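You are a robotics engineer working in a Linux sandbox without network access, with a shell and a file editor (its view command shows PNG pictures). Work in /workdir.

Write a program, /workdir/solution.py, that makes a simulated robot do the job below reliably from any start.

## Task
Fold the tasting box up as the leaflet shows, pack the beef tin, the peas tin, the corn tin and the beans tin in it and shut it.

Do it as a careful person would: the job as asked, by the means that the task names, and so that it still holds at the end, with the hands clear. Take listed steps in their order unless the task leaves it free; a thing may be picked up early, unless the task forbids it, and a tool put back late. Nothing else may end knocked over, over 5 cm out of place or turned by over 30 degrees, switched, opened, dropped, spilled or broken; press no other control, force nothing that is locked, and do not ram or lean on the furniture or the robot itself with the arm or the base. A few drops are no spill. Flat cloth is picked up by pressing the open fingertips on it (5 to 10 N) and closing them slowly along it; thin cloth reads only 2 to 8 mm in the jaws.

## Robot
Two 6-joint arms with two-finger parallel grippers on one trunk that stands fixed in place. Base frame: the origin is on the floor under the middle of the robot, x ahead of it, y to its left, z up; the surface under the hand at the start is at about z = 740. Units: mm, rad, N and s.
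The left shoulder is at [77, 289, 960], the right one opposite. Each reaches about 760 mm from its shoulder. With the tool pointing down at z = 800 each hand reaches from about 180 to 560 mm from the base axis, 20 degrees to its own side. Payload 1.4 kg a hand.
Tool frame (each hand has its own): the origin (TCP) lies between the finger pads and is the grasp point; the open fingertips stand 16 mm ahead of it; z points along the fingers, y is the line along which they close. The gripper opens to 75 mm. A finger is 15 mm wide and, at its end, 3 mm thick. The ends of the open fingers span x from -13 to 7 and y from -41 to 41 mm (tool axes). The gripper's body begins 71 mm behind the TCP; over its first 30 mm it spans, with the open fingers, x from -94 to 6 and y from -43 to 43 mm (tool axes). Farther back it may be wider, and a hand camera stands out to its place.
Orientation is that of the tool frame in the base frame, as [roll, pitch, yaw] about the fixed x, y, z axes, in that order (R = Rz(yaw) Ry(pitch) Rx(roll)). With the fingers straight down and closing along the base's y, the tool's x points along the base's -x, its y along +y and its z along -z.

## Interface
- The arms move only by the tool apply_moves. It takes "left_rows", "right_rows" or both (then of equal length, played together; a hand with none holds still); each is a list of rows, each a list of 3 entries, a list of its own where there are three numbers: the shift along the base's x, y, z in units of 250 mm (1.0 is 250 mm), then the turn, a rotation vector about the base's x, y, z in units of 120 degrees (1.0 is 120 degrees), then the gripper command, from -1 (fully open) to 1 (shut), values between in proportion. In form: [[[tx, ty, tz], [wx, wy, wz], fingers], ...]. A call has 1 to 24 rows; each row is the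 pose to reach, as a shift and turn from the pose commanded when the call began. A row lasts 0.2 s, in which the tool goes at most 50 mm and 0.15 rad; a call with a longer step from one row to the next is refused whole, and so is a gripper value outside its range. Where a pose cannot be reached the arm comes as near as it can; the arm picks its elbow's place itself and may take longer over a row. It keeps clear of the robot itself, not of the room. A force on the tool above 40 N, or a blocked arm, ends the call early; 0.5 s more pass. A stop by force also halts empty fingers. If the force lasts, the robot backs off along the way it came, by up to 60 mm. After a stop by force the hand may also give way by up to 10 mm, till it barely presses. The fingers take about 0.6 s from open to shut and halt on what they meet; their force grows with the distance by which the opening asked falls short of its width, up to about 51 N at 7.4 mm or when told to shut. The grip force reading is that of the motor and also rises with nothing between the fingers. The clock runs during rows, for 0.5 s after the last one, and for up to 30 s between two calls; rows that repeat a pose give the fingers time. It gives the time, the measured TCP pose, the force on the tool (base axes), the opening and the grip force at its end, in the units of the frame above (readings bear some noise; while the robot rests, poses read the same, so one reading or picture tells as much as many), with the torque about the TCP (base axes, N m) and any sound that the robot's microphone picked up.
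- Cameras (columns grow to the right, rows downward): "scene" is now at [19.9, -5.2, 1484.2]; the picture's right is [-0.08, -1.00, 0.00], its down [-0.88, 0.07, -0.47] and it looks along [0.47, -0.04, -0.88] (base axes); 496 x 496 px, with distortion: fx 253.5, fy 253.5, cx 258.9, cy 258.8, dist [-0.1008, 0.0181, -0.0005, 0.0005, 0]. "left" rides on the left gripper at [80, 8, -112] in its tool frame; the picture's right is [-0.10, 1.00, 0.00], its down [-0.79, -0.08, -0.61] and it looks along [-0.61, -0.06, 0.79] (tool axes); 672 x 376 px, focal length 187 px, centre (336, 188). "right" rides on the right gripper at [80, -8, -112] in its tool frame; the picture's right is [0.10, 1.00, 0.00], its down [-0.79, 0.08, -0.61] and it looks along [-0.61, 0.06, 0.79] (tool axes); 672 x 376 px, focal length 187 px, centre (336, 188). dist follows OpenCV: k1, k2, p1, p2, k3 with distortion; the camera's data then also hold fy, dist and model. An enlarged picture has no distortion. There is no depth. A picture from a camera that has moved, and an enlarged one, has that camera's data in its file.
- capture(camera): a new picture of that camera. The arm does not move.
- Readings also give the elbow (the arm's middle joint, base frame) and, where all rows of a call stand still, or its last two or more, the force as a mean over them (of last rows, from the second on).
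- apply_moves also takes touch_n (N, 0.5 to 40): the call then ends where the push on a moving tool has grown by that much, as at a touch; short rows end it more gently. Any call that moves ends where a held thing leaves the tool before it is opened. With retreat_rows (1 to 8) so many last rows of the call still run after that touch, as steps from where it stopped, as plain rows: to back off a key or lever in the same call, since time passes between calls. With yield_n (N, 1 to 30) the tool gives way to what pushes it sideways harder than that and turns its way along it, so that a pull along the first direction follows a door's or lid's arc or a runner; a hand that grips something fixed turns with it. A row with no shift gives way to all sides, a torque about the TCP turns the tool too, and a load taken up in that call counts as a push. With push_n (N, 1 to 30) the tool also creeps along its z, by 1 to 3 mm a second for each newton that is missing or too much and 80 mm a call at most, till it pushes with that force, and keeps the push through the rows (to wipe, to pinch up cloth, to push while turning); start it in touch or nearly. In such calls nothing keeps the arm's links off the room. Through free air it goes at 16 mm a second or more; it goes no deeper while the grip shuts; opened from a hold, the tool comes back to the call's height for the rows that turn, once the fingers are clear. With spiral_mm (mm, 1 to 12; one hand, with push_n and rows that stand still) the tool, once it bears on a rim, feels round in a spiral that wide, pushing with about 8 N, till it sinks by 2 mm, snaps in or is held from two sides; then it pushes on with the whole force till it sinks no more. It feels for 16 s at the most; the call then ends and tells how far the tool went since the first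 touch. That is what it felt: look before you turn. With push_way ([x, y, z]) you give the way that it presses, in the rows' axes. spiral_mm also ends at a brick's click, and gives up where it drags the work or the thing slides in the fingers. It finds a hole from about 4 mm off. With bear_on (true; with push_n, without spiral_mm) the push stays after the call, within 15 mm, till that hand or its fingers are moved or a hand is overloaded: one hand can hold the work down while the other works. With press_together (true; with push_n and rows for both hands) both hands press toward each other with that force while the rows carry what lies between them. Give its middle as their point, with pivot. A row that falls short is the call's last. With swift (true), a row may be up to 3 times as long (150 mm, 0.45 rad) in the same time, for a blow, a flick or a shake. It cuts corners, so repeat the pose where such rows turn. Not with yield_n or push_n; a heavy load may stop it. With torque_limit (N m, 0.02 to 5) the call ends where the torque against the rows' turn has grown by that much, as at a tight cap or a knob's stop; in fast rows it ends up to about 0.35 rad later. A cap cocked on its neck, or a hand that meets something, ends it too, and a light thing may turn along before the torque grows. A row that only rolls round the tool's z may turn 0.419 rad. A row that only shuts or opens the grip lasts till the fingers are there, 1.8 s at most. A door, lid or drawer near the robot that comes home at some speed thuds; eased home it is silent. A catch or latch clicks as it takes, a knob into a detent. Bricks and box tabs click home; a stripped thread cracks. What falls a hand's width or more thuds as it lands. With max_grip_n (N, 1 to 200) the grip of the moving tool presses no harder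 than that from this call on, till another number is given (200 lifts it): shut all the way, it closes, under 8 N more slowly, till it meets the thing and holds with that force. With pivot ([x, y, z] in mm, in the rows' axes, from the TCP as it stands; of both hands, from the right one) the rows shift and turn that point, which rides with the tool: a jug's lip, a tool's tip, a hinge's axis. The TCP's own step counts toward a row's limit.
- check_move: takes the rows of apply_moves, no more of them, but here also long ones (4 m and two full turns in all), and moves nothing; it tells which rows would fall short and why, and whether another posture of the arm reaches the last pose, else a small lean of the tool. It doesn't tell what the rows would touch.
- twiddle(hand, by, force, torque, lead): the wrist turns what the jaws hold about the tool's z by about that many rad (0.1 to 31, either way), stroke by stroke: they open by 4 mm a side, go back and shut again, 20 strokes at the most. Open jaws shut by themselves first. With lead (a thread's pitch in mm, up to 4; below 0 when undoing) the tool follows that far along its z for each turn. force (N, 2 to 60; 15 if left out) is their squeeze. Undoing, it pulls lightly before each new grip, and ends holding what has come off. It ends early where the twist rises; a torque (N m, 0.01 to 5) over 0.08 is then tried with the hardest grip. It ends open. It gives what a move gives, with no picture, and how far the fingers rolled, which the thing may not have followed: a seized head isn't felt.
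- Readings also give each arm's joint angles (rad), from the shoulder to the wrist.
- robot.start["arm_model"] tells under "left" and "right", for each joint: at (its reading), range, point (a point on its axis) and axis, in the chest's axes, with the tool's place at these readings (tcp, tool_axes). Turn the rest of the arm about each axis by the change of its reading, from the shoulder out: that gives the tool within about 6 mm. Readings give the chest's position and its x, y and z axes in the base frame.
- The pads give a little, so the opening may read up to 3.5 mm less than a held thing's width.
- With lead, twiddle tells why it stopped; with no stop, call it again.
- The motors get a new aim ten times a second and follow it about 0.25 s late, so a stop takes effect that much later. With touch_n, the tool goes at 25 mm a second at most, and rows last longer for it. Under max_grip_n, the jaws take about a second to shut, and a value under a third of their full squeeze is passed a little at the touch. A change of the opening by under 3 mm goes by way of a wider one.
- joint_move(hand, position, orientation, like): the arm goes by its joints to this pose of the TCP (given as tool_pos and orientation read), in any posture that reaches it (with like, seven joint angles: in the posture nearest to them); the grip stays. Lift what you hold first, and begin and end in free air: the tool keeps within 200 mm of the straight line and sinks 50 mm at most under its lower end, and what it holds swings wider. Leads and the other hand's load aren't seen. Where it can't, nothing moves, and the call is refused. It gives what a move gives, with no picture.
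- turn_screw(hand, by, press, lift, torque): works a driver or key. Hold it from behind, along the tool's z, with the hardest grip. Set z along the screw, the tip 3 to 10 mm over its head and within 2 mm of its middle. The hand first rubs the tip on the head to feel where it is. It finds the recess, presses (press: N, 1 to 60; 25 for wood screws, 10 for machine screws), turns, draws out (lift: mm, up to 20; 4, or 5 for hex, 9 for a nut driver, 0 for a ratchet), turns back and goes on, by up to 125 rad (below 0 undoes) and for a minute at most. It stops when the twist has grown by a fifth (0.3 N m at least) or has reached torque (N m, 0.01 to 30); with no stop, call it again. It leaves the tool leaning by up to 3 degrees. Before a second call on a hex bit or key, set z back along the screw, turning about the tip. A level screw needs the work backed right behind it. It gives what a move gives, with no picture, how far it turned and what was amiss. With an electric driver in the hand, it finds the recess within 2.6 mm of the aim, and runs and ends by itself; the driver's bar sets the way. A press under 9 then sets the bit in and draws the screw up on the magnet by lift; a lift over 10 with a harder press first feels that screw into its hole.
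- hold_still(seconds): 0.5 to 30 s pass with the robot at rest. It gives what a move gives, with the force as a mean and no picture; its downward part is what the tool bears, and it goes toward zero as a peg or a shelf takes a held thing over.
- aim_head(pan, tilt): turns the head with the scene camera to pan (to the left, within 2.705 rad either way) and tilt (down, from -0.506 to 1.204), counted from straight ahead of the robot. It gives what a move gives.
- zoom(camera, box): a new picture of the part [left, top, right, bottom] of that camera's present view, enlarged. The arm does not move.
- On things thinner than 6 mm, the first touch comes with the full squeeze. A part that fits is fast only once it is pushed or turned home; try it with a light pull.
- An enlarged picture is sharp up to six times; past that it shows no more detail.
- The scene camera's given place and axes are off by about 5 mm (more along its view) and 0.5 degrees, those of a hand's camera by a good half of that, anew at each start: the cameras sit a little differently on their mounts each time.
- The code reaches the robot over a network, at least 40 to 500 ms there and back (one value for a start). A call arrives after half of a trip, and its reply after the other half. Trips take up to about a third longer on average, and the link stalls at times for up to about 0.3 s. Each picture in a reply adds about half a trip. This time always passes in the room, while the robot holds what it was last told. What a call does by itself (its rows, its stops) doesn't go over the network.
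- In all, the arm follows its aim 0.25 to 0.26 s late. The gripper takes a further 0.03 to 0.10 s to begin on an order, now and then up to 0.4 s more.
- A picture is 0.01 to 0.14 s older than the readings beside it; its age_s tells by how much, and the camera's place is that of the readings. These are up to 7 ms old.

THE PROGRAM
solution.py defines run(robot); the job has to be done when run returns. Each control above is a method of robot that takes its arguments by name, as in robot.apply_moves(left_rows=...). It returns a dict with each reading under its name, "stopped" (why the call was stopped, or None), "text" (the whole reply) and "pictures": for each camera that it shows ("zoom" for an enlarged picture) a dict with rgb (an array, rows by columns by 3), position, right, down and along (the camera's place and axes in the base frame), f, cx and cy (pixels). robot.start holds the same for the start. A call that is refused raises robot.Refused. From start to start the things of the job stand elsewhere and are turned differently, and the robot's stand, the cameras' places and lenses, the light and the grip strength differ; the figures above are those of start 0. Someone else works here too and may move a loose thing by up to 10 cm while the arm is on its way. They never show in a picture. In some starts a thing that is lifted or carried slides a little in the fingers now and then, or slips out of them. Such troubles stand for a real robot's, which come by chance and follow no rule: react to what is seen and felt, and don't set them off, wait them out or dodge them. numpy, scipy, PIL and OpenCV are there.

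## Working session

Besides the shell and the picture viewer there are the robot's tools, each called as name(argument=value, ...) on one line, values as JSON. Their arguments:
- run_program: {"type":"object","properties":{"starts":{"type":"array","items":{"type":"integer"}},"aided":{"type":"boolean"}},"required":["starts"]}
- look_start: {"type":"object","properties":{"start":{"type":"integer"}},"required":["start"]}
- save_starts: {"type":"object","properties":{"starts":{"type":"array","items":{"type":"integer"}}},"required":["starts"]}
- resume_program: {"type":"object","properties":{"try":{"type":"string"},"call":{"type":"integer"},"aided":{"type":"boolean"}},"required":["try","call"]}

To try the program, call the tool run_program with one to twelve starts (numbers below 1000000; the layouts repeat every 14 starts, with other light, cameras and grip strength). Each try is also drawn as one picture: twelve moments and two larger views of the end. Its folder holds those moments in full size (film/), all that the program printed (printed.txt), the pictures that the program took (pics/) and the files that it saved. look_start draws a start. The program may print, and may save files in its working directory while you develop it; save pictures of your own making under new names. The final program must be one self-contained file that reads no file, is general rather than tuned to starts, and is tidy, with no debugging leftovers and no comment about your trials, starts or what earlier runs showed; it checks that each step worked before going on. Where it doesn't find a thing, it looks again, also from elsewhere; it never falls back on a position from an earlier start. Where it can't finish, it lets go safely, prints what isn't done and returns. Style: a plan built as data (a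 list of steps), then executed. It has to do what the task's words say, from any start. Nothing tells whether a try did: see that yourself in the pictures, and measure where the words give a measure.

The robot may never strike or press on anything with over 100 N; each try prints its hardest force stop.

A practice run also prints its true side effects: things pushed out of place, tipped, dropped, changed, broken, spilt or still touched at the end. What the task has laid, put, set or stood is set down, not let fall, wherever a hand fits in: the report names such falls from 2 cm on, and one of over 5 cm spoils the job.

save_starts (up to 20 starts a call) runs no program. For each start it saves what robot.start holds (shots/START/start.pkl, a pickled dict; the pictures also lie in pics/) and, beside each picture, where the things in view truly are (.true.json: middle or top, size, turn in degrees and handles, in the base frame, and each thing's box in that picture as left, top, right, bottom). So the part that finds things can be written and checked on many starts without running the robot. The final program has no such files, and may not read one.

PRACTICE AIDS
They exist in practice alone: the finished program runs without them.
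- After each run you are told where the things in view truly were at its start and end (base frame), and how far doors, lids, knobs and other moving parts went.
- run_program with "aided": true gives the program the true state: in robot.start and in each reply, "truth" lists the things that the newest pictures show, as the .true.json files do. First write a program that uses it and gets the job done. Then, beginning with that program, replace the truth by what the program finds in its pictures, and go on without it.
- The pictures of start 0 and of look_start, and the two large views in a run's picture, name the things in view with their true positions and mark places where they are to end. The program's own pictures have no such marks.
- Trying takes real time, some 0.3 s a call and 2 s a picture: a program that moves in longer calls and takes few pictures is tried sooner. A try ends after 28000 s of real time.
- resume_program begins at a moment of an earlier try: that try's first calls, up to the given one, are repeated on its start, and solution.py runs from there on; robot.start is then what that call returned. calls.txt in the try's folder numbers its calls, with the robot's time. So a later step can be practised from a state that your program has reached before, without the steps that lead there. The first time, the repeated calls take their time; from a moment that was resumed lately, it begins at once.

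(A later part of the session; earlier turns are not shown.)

```bash
cd /workdir; ls; ls runs | tail -5; wc -l src/*
```

```text
__pycache__
an1.py
an2.py
an3.py
an4.py
an5.py
an6.py
an7.py
an8.py
cal10.py
cal_016_start10.pkl
cal_016_start5.pkl
chk.py
data
e1.py
e10.py
e11.py
e12.py
e13.py
e14.py
e15.py
e16.py
e17.py
e18.py
e19.py
e2.py
e20.py
e21.py
e22.py
e3.py
e4.py
e5.py
e6.py
e7.py
e8.py
e9.py
geo.py
kin.py
last.sh
lib.py
lib2.py
mk.py
mk.sh
mkcal.py
model.py
mont.py
outl.py
pics
plot.py
rect.py
runs
shots
solution.py
src
st.py
st2.py
st3.py
st4.py
st5.py
start0
t1.py
t10.py
t2.py
t3.py
t4.py
t5.py
top.py
057_start10
058_start10
059_start10
060_start0
060_start10
  204 src/a_geometry.py
  223 src/b_motion.py
  272 src/c_vision.py
  168 src/d_job.py
  372 src/e_skills.py
  171 src/f_pack.py
  121 src/g_plan.py
  115 src/z_dev.py
 1646 total
```

```bash
cd /workdir; cat src/a_geometry.py src/b_motion.py
```

```text
"""Fold the tasting box, pack the four tins in it and shut it.

Lengths are in mm and angles in degrees unless a name or comment says otherwise.
Box frame: u to the right, v from the front wall to the lid, w up from the table,
with the origin under the middle of the box's floor. Moves are written for the
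right hand and mirrored in u for the left.
"""
from collections import namedtuple

import cv2
import numpy as np
from scipy.optimize import least_squares
from scipy.spatial.transform import Rotation, Slerp

HANDS = ("left", "right")
SIGN = {"left": -1, "right": 1}
OTHER = {"left": "right", "right": "left"}
TABLE = 740.0
UP = np.array([0.0, 0.0, 1.0])


class Hitch(Exception):
    """An action did not go as meant; the hands withdraw and the step is looked at again."""


# ---------------------------------------------------------------- geometry

def sin(angle):
    return np.sin(np.radians(angle))


def cos(angle):
    return np.cos(np.radians(angle))


def norm(vector):
    return float(np.linalg.norm(vector))


def unit(vector):
    return np.asarray(vector, float) / norm(vector)


def spin(axis, radians):
    """Rotation matrix about a unit axis."""
    x, y, z = axis
    k = np.array([[0, -z, y], [z, 0, -x], [-y, x, 0]])
    return np.eye(3) + np.sin(radians) * k + (1 - np.cos(radians)) * k @ k


def yawed(angle):
    return spin(UP, np.radians(angle))


def rotvec(matrix):
    return Rotation.from_matrix(matrix).as_rotvec()


def matrix_of(vector):
    return Rotation.from_rotvec(vector).as_matrix()


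def tool_axes(along, spine):
    """Tool axes with z along the fingers and x, the camera's side, as near `spine` as can be."""
    z = unit(along)
    x = unit(spine - z * np.dot(spine, z))
    return np.column_stack([x, np.cross(z, x), z])


def pointing(lean=0, tilt=0):
    """Fingers down, turned by `lean` toward the box's middle and by `tilt` toward +v."""
    return np.array([-sin(lean), cos(lean) * sin(tilt), -cos(lean) * cos(tilt)])


def compass(angle):
    """A level direction in the box frame: 0 is +v, 180 is -v and 270 is +u."""
    return np.array([-sin(angle), cos(angle), 0.0])


NEAR, OUTWARD = compass(180), compass(270)


class Way(namedtuple("Way", "point axes gap finger", defaults=(0.0, 0))):
    """A pose of a hand in the base frame, with the jaws `gap` apart. `point` is the tip of
    the finger on the tool's +y or -y side (finger 1 or -1), or the middle between the tips."""

    @property
    def tip(self):
        return self.point - self.axes[:, 1] * self.finger * self.gap / 2

    def moved(self, shift):
        return self._replace(point=self.point + shift)

    def raised(self, height):
        return self.moved(UP * height)

    def backed(self, distance):
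        return self.moved(-distance * self.axes[:, 2])

    def opened(self, gap):
        return Way(self.tip, self.axes, gap)


# ---------------------------------------------------------------- the box and the tins

CARD = 3.0
Panel = namedtuple("Panel", "parent crease outward outline")


def mirrored(half):
    return half + [(-u, v) for u, v in half[::-1]]


def blank_panels():
    """Each panel of the flat blank: its parent, a point on its crease, the way it
    lies from there and its outline, anticlockwise."""
    panels = {
        "floor": Panel(None, (0, 0), (0, 1), mirrored([(86.5, -74), (86.5, 74)])),
        "front wall": Panel("floor", (0, -74), (0, -1), mirrored([(87, -121), (87, -74)])),
        "wall top": Panel("front wall", (0, -121), (0, -1), mirrored([(83, -127.6), (83, -121)])),
        "inner wall": Panel("wall top", (0, -127.6), (0, -1),
                            mirrored([(62, -173.5), (80, -171.5), (83, -127.6)])),
        "back wall": Panel("floor", (0, 74), (0, 1), mirrored([(86, 74), (86, 121)])),
        "lid": Panel("back wall", (0, 121), (0, 1), mirrored([(82, 121), (82, 257)])),
        "tuck": Panel("lid", (0, 257), (0, 1), mirrored([(76, 257), (65, 296)])),
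    }
    for hand, s in SIGN.items():
        side = hand + " side"
        for name, parent, (u, v), (du, dv), outline in (
            ("side", "floor", (86.5, 0), (1, 0), [(86.5, -71), (133.5, -71), (133.5, 71), (86.5, 71)]),
            ("front ear", side, (110, -70.7), (0, -1),
             [(89, -129.5), (121, -129.5), (131.5, -110), (131.5, -70.7), (89, -70.7)]),
            ("back ear", side, (110, 70.7), (0, 1),
             [(89, 70.7), (131.5, 70.7), (131.5, 104.5), (121, 124), (89, 124)]),
            ("wing", "lid", (82, 190), (1, 0),
             [(82, 126), (89, 126), (97, 130), (105, 139), (113, 152), (120, 167), (120, 236), (82, 250)]),
        ):
            panels[f"{hand} {name}"] = Panel(parent, (s * u, v), (s * du, dv),
                                             [(s * a, b) for a, b in outline][::s])
    return panels


PANELS = blank_panels()
BLANK_OUTLINE = np.array(mirrored([
    (30, -171.5), (32, -174.5), (62, -174.5), (64, -171.5), (80, -171.5), (83, -122), (87, -122),
    (89, -129.5), (121, -129.5), (131.5, -110), (131.5, -71), (133.5, -71), (133.5, 71), (131.5, 71),
    (131.5, 104.5), (121, 124), (89, 124), (89, 126), (97, 130), (105, 139), (113, 152), (120, 167),
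    (120, 236), (82, 250), (82, 257), (76, 257), (65, 296)]))


class Box:
    """Where the box lies (yaw 0: its lid away from the robot) and how far each crease is folded."""

    def __init__(self, x, y, yaw, angles=None):
        self.pose = np.array([x, y, yaw], float)
        self.angles = dict(angles or dict.fromkeys(list(PANELS)[1:], 0.0))
        self.origin = np.array([x, y, TABLE])
        self.axes = yawed(yaw - 90)

    def __getitem__(self, crease):
        return self.angles[crease]

    def vector(self, hand, vector):
        return self.axes @ np.multiply(vector, (SIGN[hand], 1, 1))

    def local(self, hand, point):
        return self.axes.T @ (point - self.origin) * (SIGN[hand], 1, 1)

    def way(self, hand, point, along, spine, gap=0.0, finger=None):
        """A Way from box coordinates; `finger` is the direction in which the working finger lies."""
        axes = tool_axes(self.vector(hand, along), self.vector(hand, spine))
        side = 0 if finger is None else int(np.sign(axes[:, 1] @ self.vector(hand, finger)))
        return Way(self.origin + self.vector(hand, point), axes, gap, side)

    def slabs(self):
        """Each panel's outline in the base frame, on its lower and on its upper face."""
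        frames, slabs = {None: (self.axes, self.origin)}, {}
        for name, (parent, crease, (du, dv), outline) in PANELS.items():
            fold = spin((dv, -du, 0), np.radians(self.angles.get(name, 0)))
            hinge = np.array([*crease, CARD / 2])
            axes, origin = frames[parent]
            axes, origin = frames[name] = axes @ fold, origin + axes @ (hinge - fold @ hinge)
            lower = origin + np.array(outline) @ axes[:, :2].T
            slabs[name] = np.array([lower, lower + CARD * axes[:, 2]])
        return slabs


def on_lid(wall, lid, along, off=0):
    """(v, w) of a point `along` the lid from its crease and `off` its inner face."""
    slope = wall + lid
    return (74 + 47 * cos(wall) + along * cos(slope) - off * sin(slope),
            CARD / 2 + 47 * sin(wall) + along * sin(slope) + off * cos(slope))


TIN = np.array([66.0, 52.0, 20.0])
TIN_LABEL = np.array([57.0, 34.0])
TIN_CORNERS = np.array([(a, b, c) for c in (-1, 1) for a, b in ((-1, -1), (1, -1), (1, 1), (-1, 1))]) / 2
# Colours as (log red/green, log blue/green), counted from the white table top.
TIN_COLOURS = {"beef tin": (0.75, -0.05), "peas tin": (-0.42, -0.33),
               "corn tin": (0.19, -0.95), "beans tin": (-0.35, 0.38)}
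CARD_COLOUR = np.array([0.16, -0.26])
Tin = namedtuple("Tin", "centre axes")


# ---------------------------------------------------------------- the arms

JOINTS = [0, 1, 3, 4, 5, 6]
TIP = 16.0
STROKE = 75.0
DOWN = [0, 0, -1]


class Arm:
    """One arm's kinematics. `offsets` (rad) turn its joint readings into the true angles,
    and `mount` is how its camera truly sits (shift and rotation vector in the tool frame)."""

    def __init__(self, model, chest):
        self.rest = np.array(model["at"])[JOINTS]
        self.limits = np.array(model["range"])[JOINTS].T + [[0.07], [-0.07]]
        self.limits[0, 2] += 0.2
        self.points = np.array(model["point"])[JOINTS] + chest
        self.directions = [unit(axis) for axis in np.array(model["axis"])[JOINTS]]
        self.axes = Rotation.from_matrix(np.transpose(model["tool_axes"])).as_matrix()
        self.tip = np.array(model["tcp"]) + chest + TIP * self.axes[:, 2]
        self.offsets, self.mount = np.zeros(6), np.zeros(6)

    def forward(self, joints, aside=0.0):
        """Place, axes and Jacobian of the point `aside` from the tip along the tool's y."""
        turn, shift, points, directions = np.eye(3), np.zeros(3), [], []
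        for point, direction, angle in zip(self.points, self.directions, joints - self.rest):
            points.append(turn @ point + shift)
            directions.append(turn @ direction)
            step = spin(directions[-1], angle)
            turn, shift = step @ turn, points[-1] + step @ (shift - points[-1])
        tip = turn @ (self.tip + aside * self.axes[:, 1]) + shift
        jacobian = np.vstack([np.cross(directions, tip - np.array(points)).T, np.transpose(directions)])
        return tip, turn @ self.axes, jacobian

    def inverse(self, way, joints):
        """Joint readings that bring the way's point there, with the tool turned off the way's
        axes by no more than the reach demands; also what is left of the distance and turn."""
        weights = np.array([1, 1, 1, 20, 20, 20])
        for _ in range(60):
            point, axes, jacobian = self.forward(joints + self.offsets, way.finger * way.gap / 2)
            error = np.r_[way.point - point, rotvec(way.axes @ axes.T)] * weights
            jacobian = jacobian * weights[:, None]
            for _ in range(2):
                step = np.linalg.solve(jacobian.T @ jacobian + 10 * np.eye(6), jacobian.T @ error)
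                jacobian[:, np.where(step < 0, joints <= self.limits[0], joints >= self.limits[1])] = 0
            if norm(step) < 2e-4:
                break
            joints = np.clip(joints + step * min(1, 0.3 / np.abs(step).max()), *self.limits)
        return joints, norm(error)

    def posture(self, way):
        seeds = [np.array([0.6, 0.7, 1.6, 0.6, 1.57, roll]) for roll in (-1.2, 1.2)]
        return min((self.inverse(way, seed) for seed in seeds), key=lambda found: found[1])

    def reachable(self, way):
        """The way itself, or the same point with the least turned tool that gets there."""
        joints, _ = self.posture(way)
        return Way(*self.forward(joints + self.offsets)[:2], way.gap), joints

    def corrected(self, way, joints, sign):
        """A read pose as it truly is (sign 1), or a true pose as it will read (sign -1)."""
        pair = self.forward(joints), self.forward(joints + self.offsets)
        (tip0, axes0, _), (tip1, axes1, _) = pair[::sign]
        return Way(way.tip + tip1 - tip0, axes1 @ axes0.T @ way.axes, way.gap)


class Hands:
    """Moves the fingertips along Ways and keeps track of what each arm was last told."""

    def __init__(self, robot):
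        self.robot, self.reply, self.heard = robot, robot.start, []
        chest = np.array(robot.start["chest position"])
        self.arms = {hand: Arm(robot.start["arm_model"][hand], chest) for hand in HANDS}
        self.told, self.aim = {}, {}
        for hand in HANDS:
            self.rebase(hand, min(STROKE, self.reply[hand + "_opening"]))

    def call(self, control, **arguments):
        try:
            reply = getattr(self.robot, control)(**arguments)
        except self.robot.Refused as refusal:
            raise Hitch(f"{control} was refused: {refusal}") from refusal
        if "left_tool_pos" in reply:
            self.reply = reply
        if reply.get("heard"):
            self.heard.append(reply["heard"])
        return reply

    def joints(self, hand):
        return np.array(self.reply[hand + "_joint angles"])[JOINTS]

    def reading(self, hand):
        axes = Rotation.from_euler("xyz", self.reply[hand + "_orientation"]).as_matrix()
        return Way(self.reply[hand + "_tool_pos"] + TIP * axes[:, 2], axes, self.reply[hand + "_opening"])

    def actual(self, hand):
        return self.arms[hand].corrected(self.reading(hand), self.joints(hand), 1)

    def fingertip(self, hand, way):
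        """Where the way's working finger, or the middle between the tips, has got to."""
        now = self.actual(hand)
        return now.point + now.axes[:, 1] * way.finger * now.gap / 2

    def lag(self, hand):
        return self.actual(hand).point - self.aim[hand].point

    def rebase(self, hand, gap=None):
        """Count further moves from where the hand is, after a call that moved its command."""
        gap = self.aim[hand].gap if gap is None else gap
        self.told[hand] = self.reading(hand).opened(gap)
        self.aim[hand] = self.actual(hand).opened(gap)

    def anchor(self, hand):
        """In free air: give the arm its aim anew, as an absolute pose."""
        told = self.told[hand]
        try:
            self.call("joint_move", hand=hand, position=told.backed(TIP).point.tolist(),
                      orientation=Rotation.from_matrix(told.axes).as_euler("xyz").tolist())
        except Hitch:
            aim = self.aim[hand]
            self.rebase(hand)
            self.go(hand, aim, rest=1)

    def rows(self, hand, ways, step):
        """The ways cut into rows, each as a pair: the true pose and the pose to tell the arm."""
        arm, rows = self.arms[hand], []
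        start, joints = self.aim[hand], arm.posture(self.aim[hand])[0]
        for way in ways:
            end, end_joints = arm.reachable(way)
            turns = [start.axes, end.axes]
            if norm(rotvec(end.axes @ start.axes.T)) > 1:
                turns[1:1] = [arm.forward(q + arm.offsets)[1] for q in np.linspace(joints, end_joints, 13)[1:-1]]
            sweep = max(norm(rotvec(b @ a.T)) for a, b in zip(turns, turns[1:])) * (len(turns) - 1)
            count = max(1, int(np.ceil(max(norm(end.point - start.point) / step, sweep / 0.12) - 1e-3)))
            turning = Slerp(np.linspace(0, 1, len(turns)), Rotation.from_matrix(turns))
            for share in np.linspace(0, 1, count + 1)[1:]:
                row = Way(start.point + share * (end.point - start.point), turning(share).as_matrix(),
                          start.gap + share * (end.gap - start.gap))
                joints, _ = arm.inverse(row, joints)
                row = Way(*arm.forward(joints + arm.offsets)[:2], row.gap)
                rows.append((row, arm.corrected(row, joints, -1)))
            start = end
        return rows

    def row_of(self, hand, told):
        start = self.told[hand]
        return [((told.backed(TIP).point - start.backed(TIP).point) / 250).tolist(),
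                (rotvec(told.axes @ start.axes.T) / np.radians(120)).tolist(),
                float(np.clip(1 - 2 * told.gap / STROKE, -1, 1))]

    def in_reach(self, hand, ways):
        arm = self.arms[hand]
        rows = [self.row_of(hand, arm.corrected(*arm.reachable(way), -1)) for way in ways]
        return hand + " hand would fall short" not in self.call("check_move", **{hand + "_rows": rows})

    def go(self, hand, ways, **options):
        self.move({hand: [ways] if isinstance(ways, Way) else ways}, **options)

    def move(self, ways, step=36, rest=0, slack=35, carrying=False, **options):
        """Take each hand through its ways, `step` a row, and stand for `rest` rows at the end.
        A hand that ends more than `slack` off its aim has been held up."""
        rows = {hand: self.rows(hand, path, step) for hand, path in ways.items()}
        count = max(map(len, rows.values())) + rest
        rows = {hand: part + part[-1:] * (count - len(part)) for hand, part in rows.items()}
        for first in range(0, count, 24):
            parts = {hand: part[first:first + 24] for hand, part in rows.items()}
            stop = self.call("apply_moves", **options, **{
                hand + "_rows": [self.row_of(hand, told) for _, told in part] for hand, part in parts.items()
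            })["stopped"]
            for hand, part in parts.items():
                self.aim[hand], self.told[hand] = part[-1]
            if not stop and all(norm(self.lag(hand)) < slack for hand in ways):
                continue
            for hand in ways:
                self.rebase(hand)
            if carrying or "held thing left" not in (stop or ""):
                raise Hitch(stop or "a hand did not get where it was sent")
            reached = first + int(stop.split("row ")[1].split()[0]) - 1
            remaining = {hand: [aim for aim, _ in part[reached:]] for hand, part in rows.items()}
            return self.move(remaining, step=min(40, 1.3 * step), slack=slack, **options)

    def settle(self, hand, way, sag=(0, 0, 0), **options):
        """Go to the way and make up for the sag; gives the shift of the aim that this took."""
        shift = np.array(sag, float)
        for attempt in range(3):
            self.go(hand, way.moved(shift), rest=1, **options)
            miss = way.point - self.fingertip(hand, way)
            if np.abs(miss).max() < 1.5 or attempt == 2:
                return shift
            shift = shift + 0.8 * miss

    def approach(self, hand, way, clearance=150, **options):
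        """Cross at `clearance` over the table and come straight down to the way."""
        height, here = TABLE + clearance, self.aim[hand]
        above = [pose.raised(height - pose.point[2]) for pose in (here, way) if pose.point[2] < height - 10]
        self.go(hand, above + [way], rest=1, **options)

    def press(self, hand, force, **options):
        """Creep down from just above something till the fingers push on it."""
        self.go(hand, self.aim[hand], rest=2, slack=90, push_n=force, push_way=DOWN, **options)
        self.rebase(hand)

    def grip(self, hand, gap, **options):
        self.go(hand, self.aim[hand].opened(gap), rest=3, **options)

    def lift(self, hand, height):
        self.go(hand, self.aim[hand].raised(height))
        self.anchor(hand)

    def park(self, hands=HANDS):
        """Up and out to the sides, where the arms hide nothing from the head."""
        ways = {}
        for hand in hands:
            here = self.aim[hand]
            home = Way(np.array([250, -SIGN[hand] * 430, TABLE + 180]), tool_axes(DOWN, (-1, 0, 0)), here.gap)
            if norm(here.point - home.point) > 5:
                ways[hand] = [here.raised(max(0, TABLE + 140 - here.point[2])), home]
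        if ways:
            self.move(ways)
        for hand in ways:
            self.anchor(hand)
```

```bash
cd /workdir; cat src/c_vision.py src/d_job.py
```

```text
# ---------------------------------------------------------------- pictures

class Picture:
    """A camera's picture with its place; `colours` and `brightness` are given per pixel."""

    def __init__(self, shot):
        self.position = np.array(shot["position"], float)
        self.axes = Rotation.from_matrix(np.column_stack([shot["right"], shot["down"], shot["along"]])).as_matrix()
        self.focal = np.array([shot["f"], shot.get("fy", shot["f"])])
        self.centre = np.array([shot["cx"], shot["cy"]]) - 0.5
        self.distortion = shot.get("dist")
        self.rgb = cv2.GaussianBlur(shot["rgb"].astype(np.float32), (0, 0), 0.6)
        self.brightness = self.rgb.mean(axis=2)
        self.colours = np.log((self.rgb[..., ::2] + 8) / (self.rgb[..., 1:2] + 8))
        self.clear = np.ones_like(self.brightness)

    def project(self, points, position=None, axes=None):
        position, axes = (self.position, self.axes) if position is None else (position, axes)
        rays = (points - position) @ axes
        plane = rays[..., :2] / np.maximum(rays[..., 2:], 1.0)
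        if self.distortion is not None:
            k1, k2, p1, p2, k3 = self.distortion
            x, y, r = plane[..., 0], plane[..., 1], (plane ** 2).sum(axis=-1)
            scale = 1 + k1 * r + k2 * r ** 2 + k3 * r ** 3
            plane = np.stack([x * scale + 2 * p1 * x * y + p2 * (r + 2 * x * x),
                              y * scale + p1 * (r + 2 * y * y) + 2 * p2 * x * y], axis=-1)
        return self.centre + self.focal * plane

    def scale(self, point):
        """Pixels per mm at that point."""
        return self.focal[0] / max(1.0, (point - self.position) @ self.axes[:, 2])

    def sample(self, layer, pixels):
        pixels = pixels.astype(np.float32)
        return cv2.remap(layer, pixels[..., 0], pixels[..., 1], cv2.INTER_LINEAR)

    def from_above(self, layer, height, cell):
        """The layer on a level grid over the table (rows along x, columns along y), and the grid."""
        x, y = np.meshgrid(np.arange(60, 880, cell), np.arange(-600, 640, cell), indexing="ij")
        grid = np.stack([x, y, np.full(x.shape, height)], axis=-1)
        return self.sample(layer, self.project(grid)), grid

    def paint(self, canvas, points, value=255):
        """Fill the convex hull of the points' image."""
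        pixels = np.clip(self.project(points.reshape(-1, 3)), -4000, 4000)
        cv2.fillConvexPoly(canvas, cv2.convexHull((16 * pixels).round().astype(np.int32)), value, cv2.LINE_AA, 4)

    def canvas(self):
        return np.zeros(self.brightness.shape, np.uint8)

    def white(self):
        return np.median(self.colours[self.brightness > np.percentile(self.brightness, 75)], axis=0)

    def likeness(self, colour):
        """From -1 to 1: whether a pixel has the hue of `colour` and about half its strength or more."""
        colour = np.float32(colour)
        share = self.colours @ colour / (colour @ colour)
        astray = np.linalg.norm(self.colours - share[..., None] * colour, axis=2) / norm(colour)
        return np.clip(4 * (share - 0.42 - astray), -1, 1) * self.clear


def climb(score, start, moves, scales):
    """Pattern search: the nearby values with the best score, and that score."""
    best, top = np.array(start, float), score(start)
    for scale in scales:
        for _ in range(8):
            before = top
            for move in [sign * scale * move for move in moves for sign in (1, -1)]:
                while (value := score(best + move)) > top:
                    best, top = best + move, value
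            if top == before:
                break
    return best, top


# ---------------------------------------------------------------- seeing the flat blank

def outline_marks():
    """Points along the blank's longer edges and their outward normals, in the box frame."""
    points, normals = [], []
    for a, b in zip(BLANK_OUTLINE, np.roll(BLANK_OUTLINE, -1, axis=0)):
        length, (du, dv) = norm(b - a), unit(b - a)
        if length >= 12:
            for along in np.linspace(2.5, length - 2.5, int(length / 4)):
                points.append((a[0] + du * along, a[1] + dv * along, CARD))
                normals.append((dv, -du, 0))
    return np.array(points), np.array(normals)


def card_edges(picture, pixels, normals, reach):
    """Where card gives way to the table along each normal, and whether it does."""
    along = np.arange(-reach - 3, reach + 3.1, 0.5)
    probes = pixels[:, None] + normals[:, None] * along[:, None]
    blue, bright, brown = (picture.sample(layer, probes) for layer in (
        np.ascontiguousarray(picture.rgb[..., 2]), picture.brightness,
        picture.colours[..., 0] - picture.colours[..., 1]))
    rise = (blue[:, 7:-5] - blue[:, 5:-7]) * (
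        (brown[:, :-12] - brown[:, 12:] > 0.2) & (bright[:, :-12] > 45) & (bright[:, 12:] > 60))
    return pixels + normals * along[6:-6][rise.argmax(axis=1), None], rise.max(axis=1) > 5


def camera_over_blank(picture, box, reaches):
    """The camera's place and axes in the box frame, from the flat blank's outline, or None."""
    points, normals = outline_marks()
    points, normals = box.origin + points @ box.axes.T, normals @ box.axes.T
    points[((picture.position - points) * normals).sum(axis=1) > 0, 2] -= CARD
    tangents = np.cross(UP, normals)

    def camera(change):
        return picture.position + change[:3], matrix_of(change[3:] / 100) @ picture.axes

    change = np.zeros(6)
    for reach in reaches:
        pixels = picture.project(points, *camera(change))
        across = (picture.project(points + tangents, *camera(change)) - pixels)[:, ::-1] * (-1, 1)
        across /= np.linalg.norm(across, axis=1, keepdims=True) + 1e-9
        edges, found = card_edges(picture, pixels, across, reach)
        if found.sum() < 60:
            return None
        fit = least_squares(lambda x: np.r_[((picture.project(points, *camera(x)) - edges) * across)
                                            .sum(axis=1)[found], 0.03 * x],
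                            change, loss="cauchy", f_scale=max(0.5, reach / 6))
        change = fit.x
    position, axes = camera(change)
    good = (np.abs(fit.fun) < 1).sum() > max(60, 0.7 * found.sum())
    return (box.axes.T @ (position - box.origin), box.axes.T @ axes) if good else None


# ---------------------------------------------------------------- seeing the box

RANGES = {"side": (0, 115), "ear": (-50, 130), "wall": (0, 100), "top": (-10, 100),
          "lid": (-15, 100), "tuck": (-10, 110), "wing": (0, 120)}


def card_layer(picture):
    """From -1 (table) to 1 (card)."""
    share = (picture.colours[..., 0] - picture.colours[..., 1]) / (CARD_COLOUR[0] - CARD_COLOUR[1])
    return np.float32(np.clip(4 * (share - 0.55), -1, 1) * picture.clear)


def rim_layer(picture):
    """High where the dark flutes show in a cut edge."""
    around = cv2.medianBlur(picture.brightness.astype(np.uint8), 15).astype(np.float32) + 5
    darker = cv2.GaussianBlur(np.abs(1 - (picture.brightness + 5) / around), (0, 0), 0.8)
    return np.float32((np.clip(darker / 0.12, 0, 2) - 0.7) * picture.clear)


def fluted_edges():
    """For each panel, the corners at which its cut edges across the flutes begin."""
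    return {name: [i for i, (a, b) in enumerate(zip(panel.outline, panel.outline[1:] + panel.outline[:1]))
                   if abs(b[1] - a[1]) > 1.5 * abs(b[0] - a[0]) and max(abs(a[0]), abs(b[0])) > 100]
            for name, panel in PANELS.items()}


FLUTED = fluted_edges()


def draw_box(picture, box):
    """The box as the picture should show it: where there is card, and where fluted edges."""
    card, rims = picture.canvas(), picture.canvas()
    for name, slab in sorted(box.slabs().items(), key=lambda item: item[1][..., 2].max()):
        picture.paint(card, slab)
        picture.paint(rims, slab, 0)
        for i in FLUTED[name]:
            rim = slab[:, [i, (i + 1) % slab.shape[1]]]
            if np.cross(rim[0, 1] - rim[0, 0], rim[1, 0] - rim[0, 0]) @ unit(picture.position - rim[0, 0]) > 0:
                picture.paint(rims, rim)
    return card, rims


def fit_box(pictures, guess, creases):
    """The box that suits the pictures best, with its pose and the named creases left free, and its score."""
    layers = [(picture, card_layer(picture), rim_layer(picture), 255 * picture.scale(guess.origin) ** 2)
              for picture in pictures]
    start = np.r_[guess.pose, [guess[crease] for crease in creases]]

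    def build(values):
        return Box(*values[:3], {**guess.angles, **dict(zip(creases, values[3:]))})

    def score(values):
        total = -0.3 * np.abs(values - start)[3:].sum()
        for picture, card_seen, rims_seen, area in layers:
            card, rims = draw_box(picture, build(values))
            total += (np.vdot(card_seen, np.float32(card)) + np.vdot(rims_seen, np.float32(rims))) / area
        return total

    singles = np.diag([1, 1, 0.4] + [1.5] * len(creases))
    pairs = [singles[3 + i] - singles[3 + creases.index(PANELS[crease].parent)]
             for i, crease in enumerate(creases) if PANELS[crease].parent in creases]
    values, _ = climb(score, start, singles[:3], (4, 2))
    for i, crease in 2 * list(enumerate(creases, 3)):
        tries = [np.r_[values[:i], angle, values[i + 1:]] for angle in np.arange(*RANGES[crease.split()[-1]], 3)]
        values = max(tries + [values], key=score)
    values, top = climb(score, values, [*singles, *pairs], (2, 1, 0.5, 0.25))
    return build(values), top


def misfit(picture, box):
    """By how much the card's outline is off the box's, on average; large if too little shows."""
    card, _ = draw_box(picture, box)
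    width = 2 * int(8 * picture.scale(box.origin)) + 1
    band = (cv2.morphologyEx(card, cv2.MORPH_GRADIENT, np.ones((width, width))) > 127) & (picture.clear > 0)
    wrong = band & (card_layer(picture) * (card - 127.5) < -64)
    return 16 * wrong.sum() / band.sum() if band.sum() > 300 * width * picture.scale(box.origin) / 2 else 16.0


def search_box(picture, shape):
    """The rough pose of a box folded like `shape`, wherever it lies."""
    cell = 4.0
    seen, grid = picture.from_above(card_layer(picture), TABLE + CARD, cell)
    card, _ = picture.from_above(np.float32(draw_box(picture, shape)[0] > 127), TABLE + CARD, cell)
    middle = (shape.origin[1::-1] - grid[0, 0, 1::-1]) / cell
    best = (-np.inf,)
    for turn in range(-180, 180, 4):
        warp = cv2.getRotationMatrix2D(tuple(middle), turn, 1)
        warp[:, 2] += 90 - middle
        inside = cv2.warpAffine(card, warp, (181, 181))
        ring = cv2.dilate(inside, np.ones((9, 9))) - inside
        match = cv2.filter2D(seen, -1, inside / inside.sum() - ring / ring.sum(), borderType=cv2.BORDER_CONSTANT)
        best = max(best, (match.max(), *grid.reshape(-1, 3)[match.argmax(), :2], shape.pose[2] + turn))
    return Box(best[1], best[2], (best[3] + 180) % 360 - 180, shape.angles)


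def front_edge(picture):
    """The x from which on the white table top is seen."""
    white = (np.linalg.norm(picture.colours, axis=2) < 0.12) & (
        picture.brightness > 0.65 * np.percentile(picture.brightness, 80))
    seen, grid = picture.from_above(np.float32(white), TABLE, 3.0)
    runs = cv2.erode(seen, np.ones((7, 1)), anchor=(0, 0))[:, np.abs(grid[0, :, 1] - 50) < 250] > 0.5
    return float(np.percentile(grid[runs.argmax(axis=0), 0, 0][runs.any(axis=0)], 30))


# ---------------------------------------------------------------- seeing the tins

def fit_tin(picture, name, build, start, moves):
    """The tin, of those that `build` makes of some values, that suits the picture best,
    and how well it does, from -1 to 1."""
    like = np.float32(picture.likeness(TIN_COLOURS[name]))

    def coloured(values):
        tin, canvas = build(values), picture.canvas()
        picture.paint(canvas, tin.centre + (TIN_CORNERS * TIN) @ tin.axes.T)
        picture.paint(canvas, tin.centre + (TIN_CORNERS[4:] * (*TIN_LABEL, TIN[2])) @ tin.axes.T, 0)
        return np.float32(canvas)

    values, _ = climb(lambda values: np.vdot(like, coloured(values)), start, moves, (8, 4, 2, 1, 0.5, 0.25))
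    inside = coloured(values) > 127
    width = 2 * int(6 * picture.scale(build(values).centre)) + 1
    around = (cv2.dilate(np.uint8(inside), np.ones((width, width))) > 0) & ~inside
    if (inside * picture.clear).sum() < 500 * picture.scale(build(values).centre) ** 2:
        return build(values), -1.0
    return build(values), float(like[inside].mean() - like[around].mean()) / 2


def lying_tin(picture, name, base):
    """The tin lying on a surface at height `base`, wherever the picture shows it, or None."""
    cell = 2.0
    seen, grid = picture.from_above(np.float32(picture.likeness(TIN_COLOURS[name]) > 0), base + TIN[2], cell)
    radius = np.hypot(*np.mgrid[-32:33, -32:33]) * cell
    kernel = np.float32(np.select([radius < 17, radius < 42, radius < 50, radius < 64], [-1.5, 1, 0, -1]))
    match = cv2.filter2D(seen, -1, kernel)
    for _ in range(3):
        peak = grid.reshape(-1, 3)[match.argmax()]
        match[np.linalg.norm(grid - peak, axis=2) < 50] = -np.inf
        tin, quality = max((fit_tin(picture, name, lambda v: Tin(np.r_[v[:2], base + TIN[2] / 2], yawed(v[2])),
                                    np.r_[peak[:2], yaw], np.diag([1, 1, 2])) for yaw in (0, 60, 120)),
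                           key=lambda found: found[1])
        if quality > 0.5:
            return tin
    return None


# ---------------------------------------------------------------- what the robot knows

# Balls that cover the hand and wrist: middle in the tool frame, counted from the tip, and radius.
HAND_BALLS = [((-10, 25, -20), 30), ((-10, -25, -20), 30), ((-35, 0, -65), 65), ((-45, 0, -110), 75),
              ((85, 0, -140), 40), ((30, 0, -160), 35), ((-44, 0, -180), 55), ((-44, 0, -250), 85)]
# Poses from which a hand's camera sees the blank: tip, lean, tilt and the camera's side.
SURVEY = [((120, 0, 100), 20, 0, 180), ((50, -10, 60), 22, 0, 180), ((0, -70, 80), 0, 0, 130),
          ((90, 45, 60), 0, 0, 180), ((110, 120, 60), 21, 12, 180), ((30, 120, 130), 20, 20, 270),
          ((30, 50, 120), 20, 45, 270), ((40, 0, 60), 0, 0, 270), ((10, -90, 80), 22, -15, 270),
          ((20, -60, 70), 25, 15, 270), ((20, -130, 60), 0, 18, 260), ((90, -100, 60), 25, 15, 300),
          ((30, -20, 70), 25, 5, 215), ((230, -60, 70), 0, 0, 230), ((250, 20, 80), 0, 0, 275)]


class Eyes:
    """Takes pictures and puts them where the cameras truly are."""

    def __init__(self, hands):
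        self.hands, self.whites = hands, {}
        self.head_turn, self.head_shift = np.eye(3), np.zeros(3)
        hands.call("aim_head", pan=0.0, tilt=1.1)
        self.overview = self.capture("scene")

    def capture(self, camera):
        return self.placed(camera, self.hands.call("capture", camera=camera)["pictures"][camera])

    def zoom(self, points, margin):
        """The head's enlarged picture of the part of the table round these points."""
        pixels = self.overview.project(points.reshape(-1, 3))
        low, high = pixels.min(axis=0), pixels.max(axis=0)
        half = (high - low).max() / 2 + margin * self.overview.scale(points.reshape(-1, 3).mean(axis=0))
        size = self.overview.brightness.shape[0]
        half = int(np.clip(half, size / 12, size / 2))
        left, top = np.clip((low + high) / 2 - half, 0, size - 2 * half).astype(int).tolist()
        reply = self.hands.call("zoom", camera="scene", box=[left, top, left + 2 * half, top + 2 * half])
        return self.placed("scene", reply["pictures"]["zoom"])

    def placed(self, camera, shot):
        picture = Picture(shot)
        picture.colours -= self.whites.setdefault(camera, picture.white())
        if camera == "scene":
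            picture.position = self.head_turn @ picture.position + self.head_shift
            picture.axes = self.head_turn @ picture.axes
            self.hide_arms(picture)
        else:
            read = self.hands.reading(camera)
            picture.fixing = read.axes.T @ (picture.position - read.point), read.axes.T @ picture.axes
            picture.joints, picture.read = self.hands.joints(camera), read
            picture.position, picture.axes = self.hand_camera(camera, picture)
        return picture

    def hand_camera(self, hand, picture):
        arm = self.hands.arms[hand]
        tool, turn = arm.corrected(picture.read, picture.joints, 1), matrix_of(arm.mount[3:])
        return (tool.point + tool.axes @ (turn @ picture.fixing[0] + arm.mount[:3]),
                tool.axes @ turn @ picture.fixing[1])

    def hide_arms(self, picture):
        for hand in HANDS:
            tool = self.hands.actual(hand)
            balls = [(tool.point + tool.axes @ middle, radius) for middle, radius in HAND_BALLS]
            balls += [(middle, 65) for middle in np.linspace(balls[-1][0], self.hands.reply[hand + "_elbow"], 7)]
            for middle, radius in balls:
                cv2.circle(picture.clear, picture.project(middle).astype(int).tolist(),
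                           int(radius * picture.scale(middle)), 0, -1)

    def calibrate(self, box, head_view, views):
        """Find the joint offsets, camera mounts and head's place that make all views of the
        flat blank agree. Gives the blank's pose and how many views of each hand were used."""
        arms = self.hands.arms
        priors = np.tile(np.r_[[0.02] * 6, [2.5] * 3, [0.005] * 3], 2)

        def adopt(values):
            for hand, part in zip(HANDS, np.split(values[3:] * priors, 2)):
                arms[hand].offsets, arms[hand].mount = part[:6], part[6:]
            return Box(*(box.pose + values[:3]))

        def gap(blank, seen, position, axes, lever):
            turn = blank.axes @ seen[1] @ axes.T
            return np.r_[blank.origin + blank.axes @ seen[0] + turn @ lever - position - lever, 150 * rotvec(turn)]

        def residuals(values):
            blank = adopt(values)
            gaps = [gap(blank, head_seen, head_view.position, head_view.axes, np.zeros(3)) / [6, 6, 8, 1.3, 1.3, 1.3]]
            for hand, picture, seen in sights:
                position, axes = self.hand_camera(hand, picture)
                gaps.append(gap(blank, seen, position, axes, picture.read.point - position) / 1.4)
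            return np.concatenate(gaps + [values[3:]])

        head_seen = camera_over_blank(head_view, box, (8, 4, 3))
        if head_seen is None:
            raise Hitch("the blank's outline is not clear from the head")
        values, blank = np.zeros(27), box
        for reaches in ((28, 16, 8, 4, 3), (8, 4, 3)):
            sights = []
            for hand, picture in views:
                picture.position, picture.axes = self.hand_camera(hand, picture)
                if (seen := camera_over_blank(picture, blank, reaches)) is not None:
                    sights.append((hand, picture, seen))
            values = least_squares(residuals, values, loss="soft_l1", f_scale=2, max_nfev=15).x
            blank = adopt(values)
        turn = blank.axes @ head_seen[1] @ head_view.axes.T
        shift = blank.origin + blank.axes @ head_seen[0] - turn @ head_view.position
        self.head_turn, self.head_shift = turn @ self.head_turn, turn @ self.head_shift + shift
        self.overview = self.capture("scene")
        return blank, min(sum(sight[0] == hand for sight in sights) for hand in HANDS)


class Job:
    """The hands, the eyes and what was last seen."""

    def __init__(self, robot):
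        self.hands = Hands(robot)
        self.hands.park()
        self.eyes = Eyes(self.hands)
        self.edge = front_edge(self.eyes.overview)
        self.box = search_box(self.eyes.overview, Box(400, 0, 0))
        self.tins, self.notes = {}, {}

    def box_pictures(self, *boxes):
        corners = np.concatenate([slab.reshape(-1, 3) for box in boxes for slab in box.slabs().values()])
        pictures = [self.eyes.zoom(corners, 35)]
        for picture in pictures:
            front = picture.project(np.array([(x, y, TABLE) for x in (60, self.edge + 5) for y in (-400, 400)]))
            cv2.fillConvexPoly(picture.clear, cv2.convexHull(front.astype(np.int32)), 0)
        return pictures

    def see_box(self, shape=None):
        """Measure the box's pose and the creases in `shape`, which may have come to the angles
        given there. Search for the box if it is not where it was."""
        shape, pose = shape or {}, self.box.pose
        shapes = [self.box.angles] + [{**self.box.angles, **shape}] * bool(shape)
        for _ in range(3):
            guesses = [Box(*pose, angles) for angles in shapes]
            pictures = self.box_pictures(*guesses)
            box, _ = max((fit_box(pictures, guess, list(shape)) for guess in guesses), key=lambda found: found[1])
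            if misfit(pictures[0], box) < 2:
                self.box = box
                return box
            pose = search_box(self.eyes.capture("scene"), guesses[-1]).pose
        raise Hitch("the box is not seen in the shape it should have")

    def tin_pictures(self, name):
        """Pictures in which to look for a tin, the likeliest first."""
        if name in self.tins:
            yield self.eyes.zoom(self.tins[name].centre, 110)
        for y in (250, -200):
            yield self.eyes.zoom(np.array([450.0, y, TABLE]), 300)
        for hand in HANDS:
            self.hands.approach(hand, Box(330, 0, 0).way(hand, (260, 0, 150), pointing(), NEAR))
            picture = self.eyes.capture(hand)
            self.hands.park()
            yield picture

    def tin_in(self, picture, name):
        """The tin as the picture shows it, on the table or on the box's floor, or None."""
        tin = lying_tin(picture, name, TABLE)
        if tin is not None and np.all(np.abs(self.box.local("right", tin.centre)[:2]) < (85, 72)):
            return lying_tin(picture, name, TABLE + CARD)
        return tin

    def see_tin(self, name):
        for picture in self.tin_pictures(name):
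            if (tin := self.tin_in(picture, name)) is not None:
                self.tins[name] = tin
                return tin
        raise Hitch(f"the {name} is not to be seen")
```

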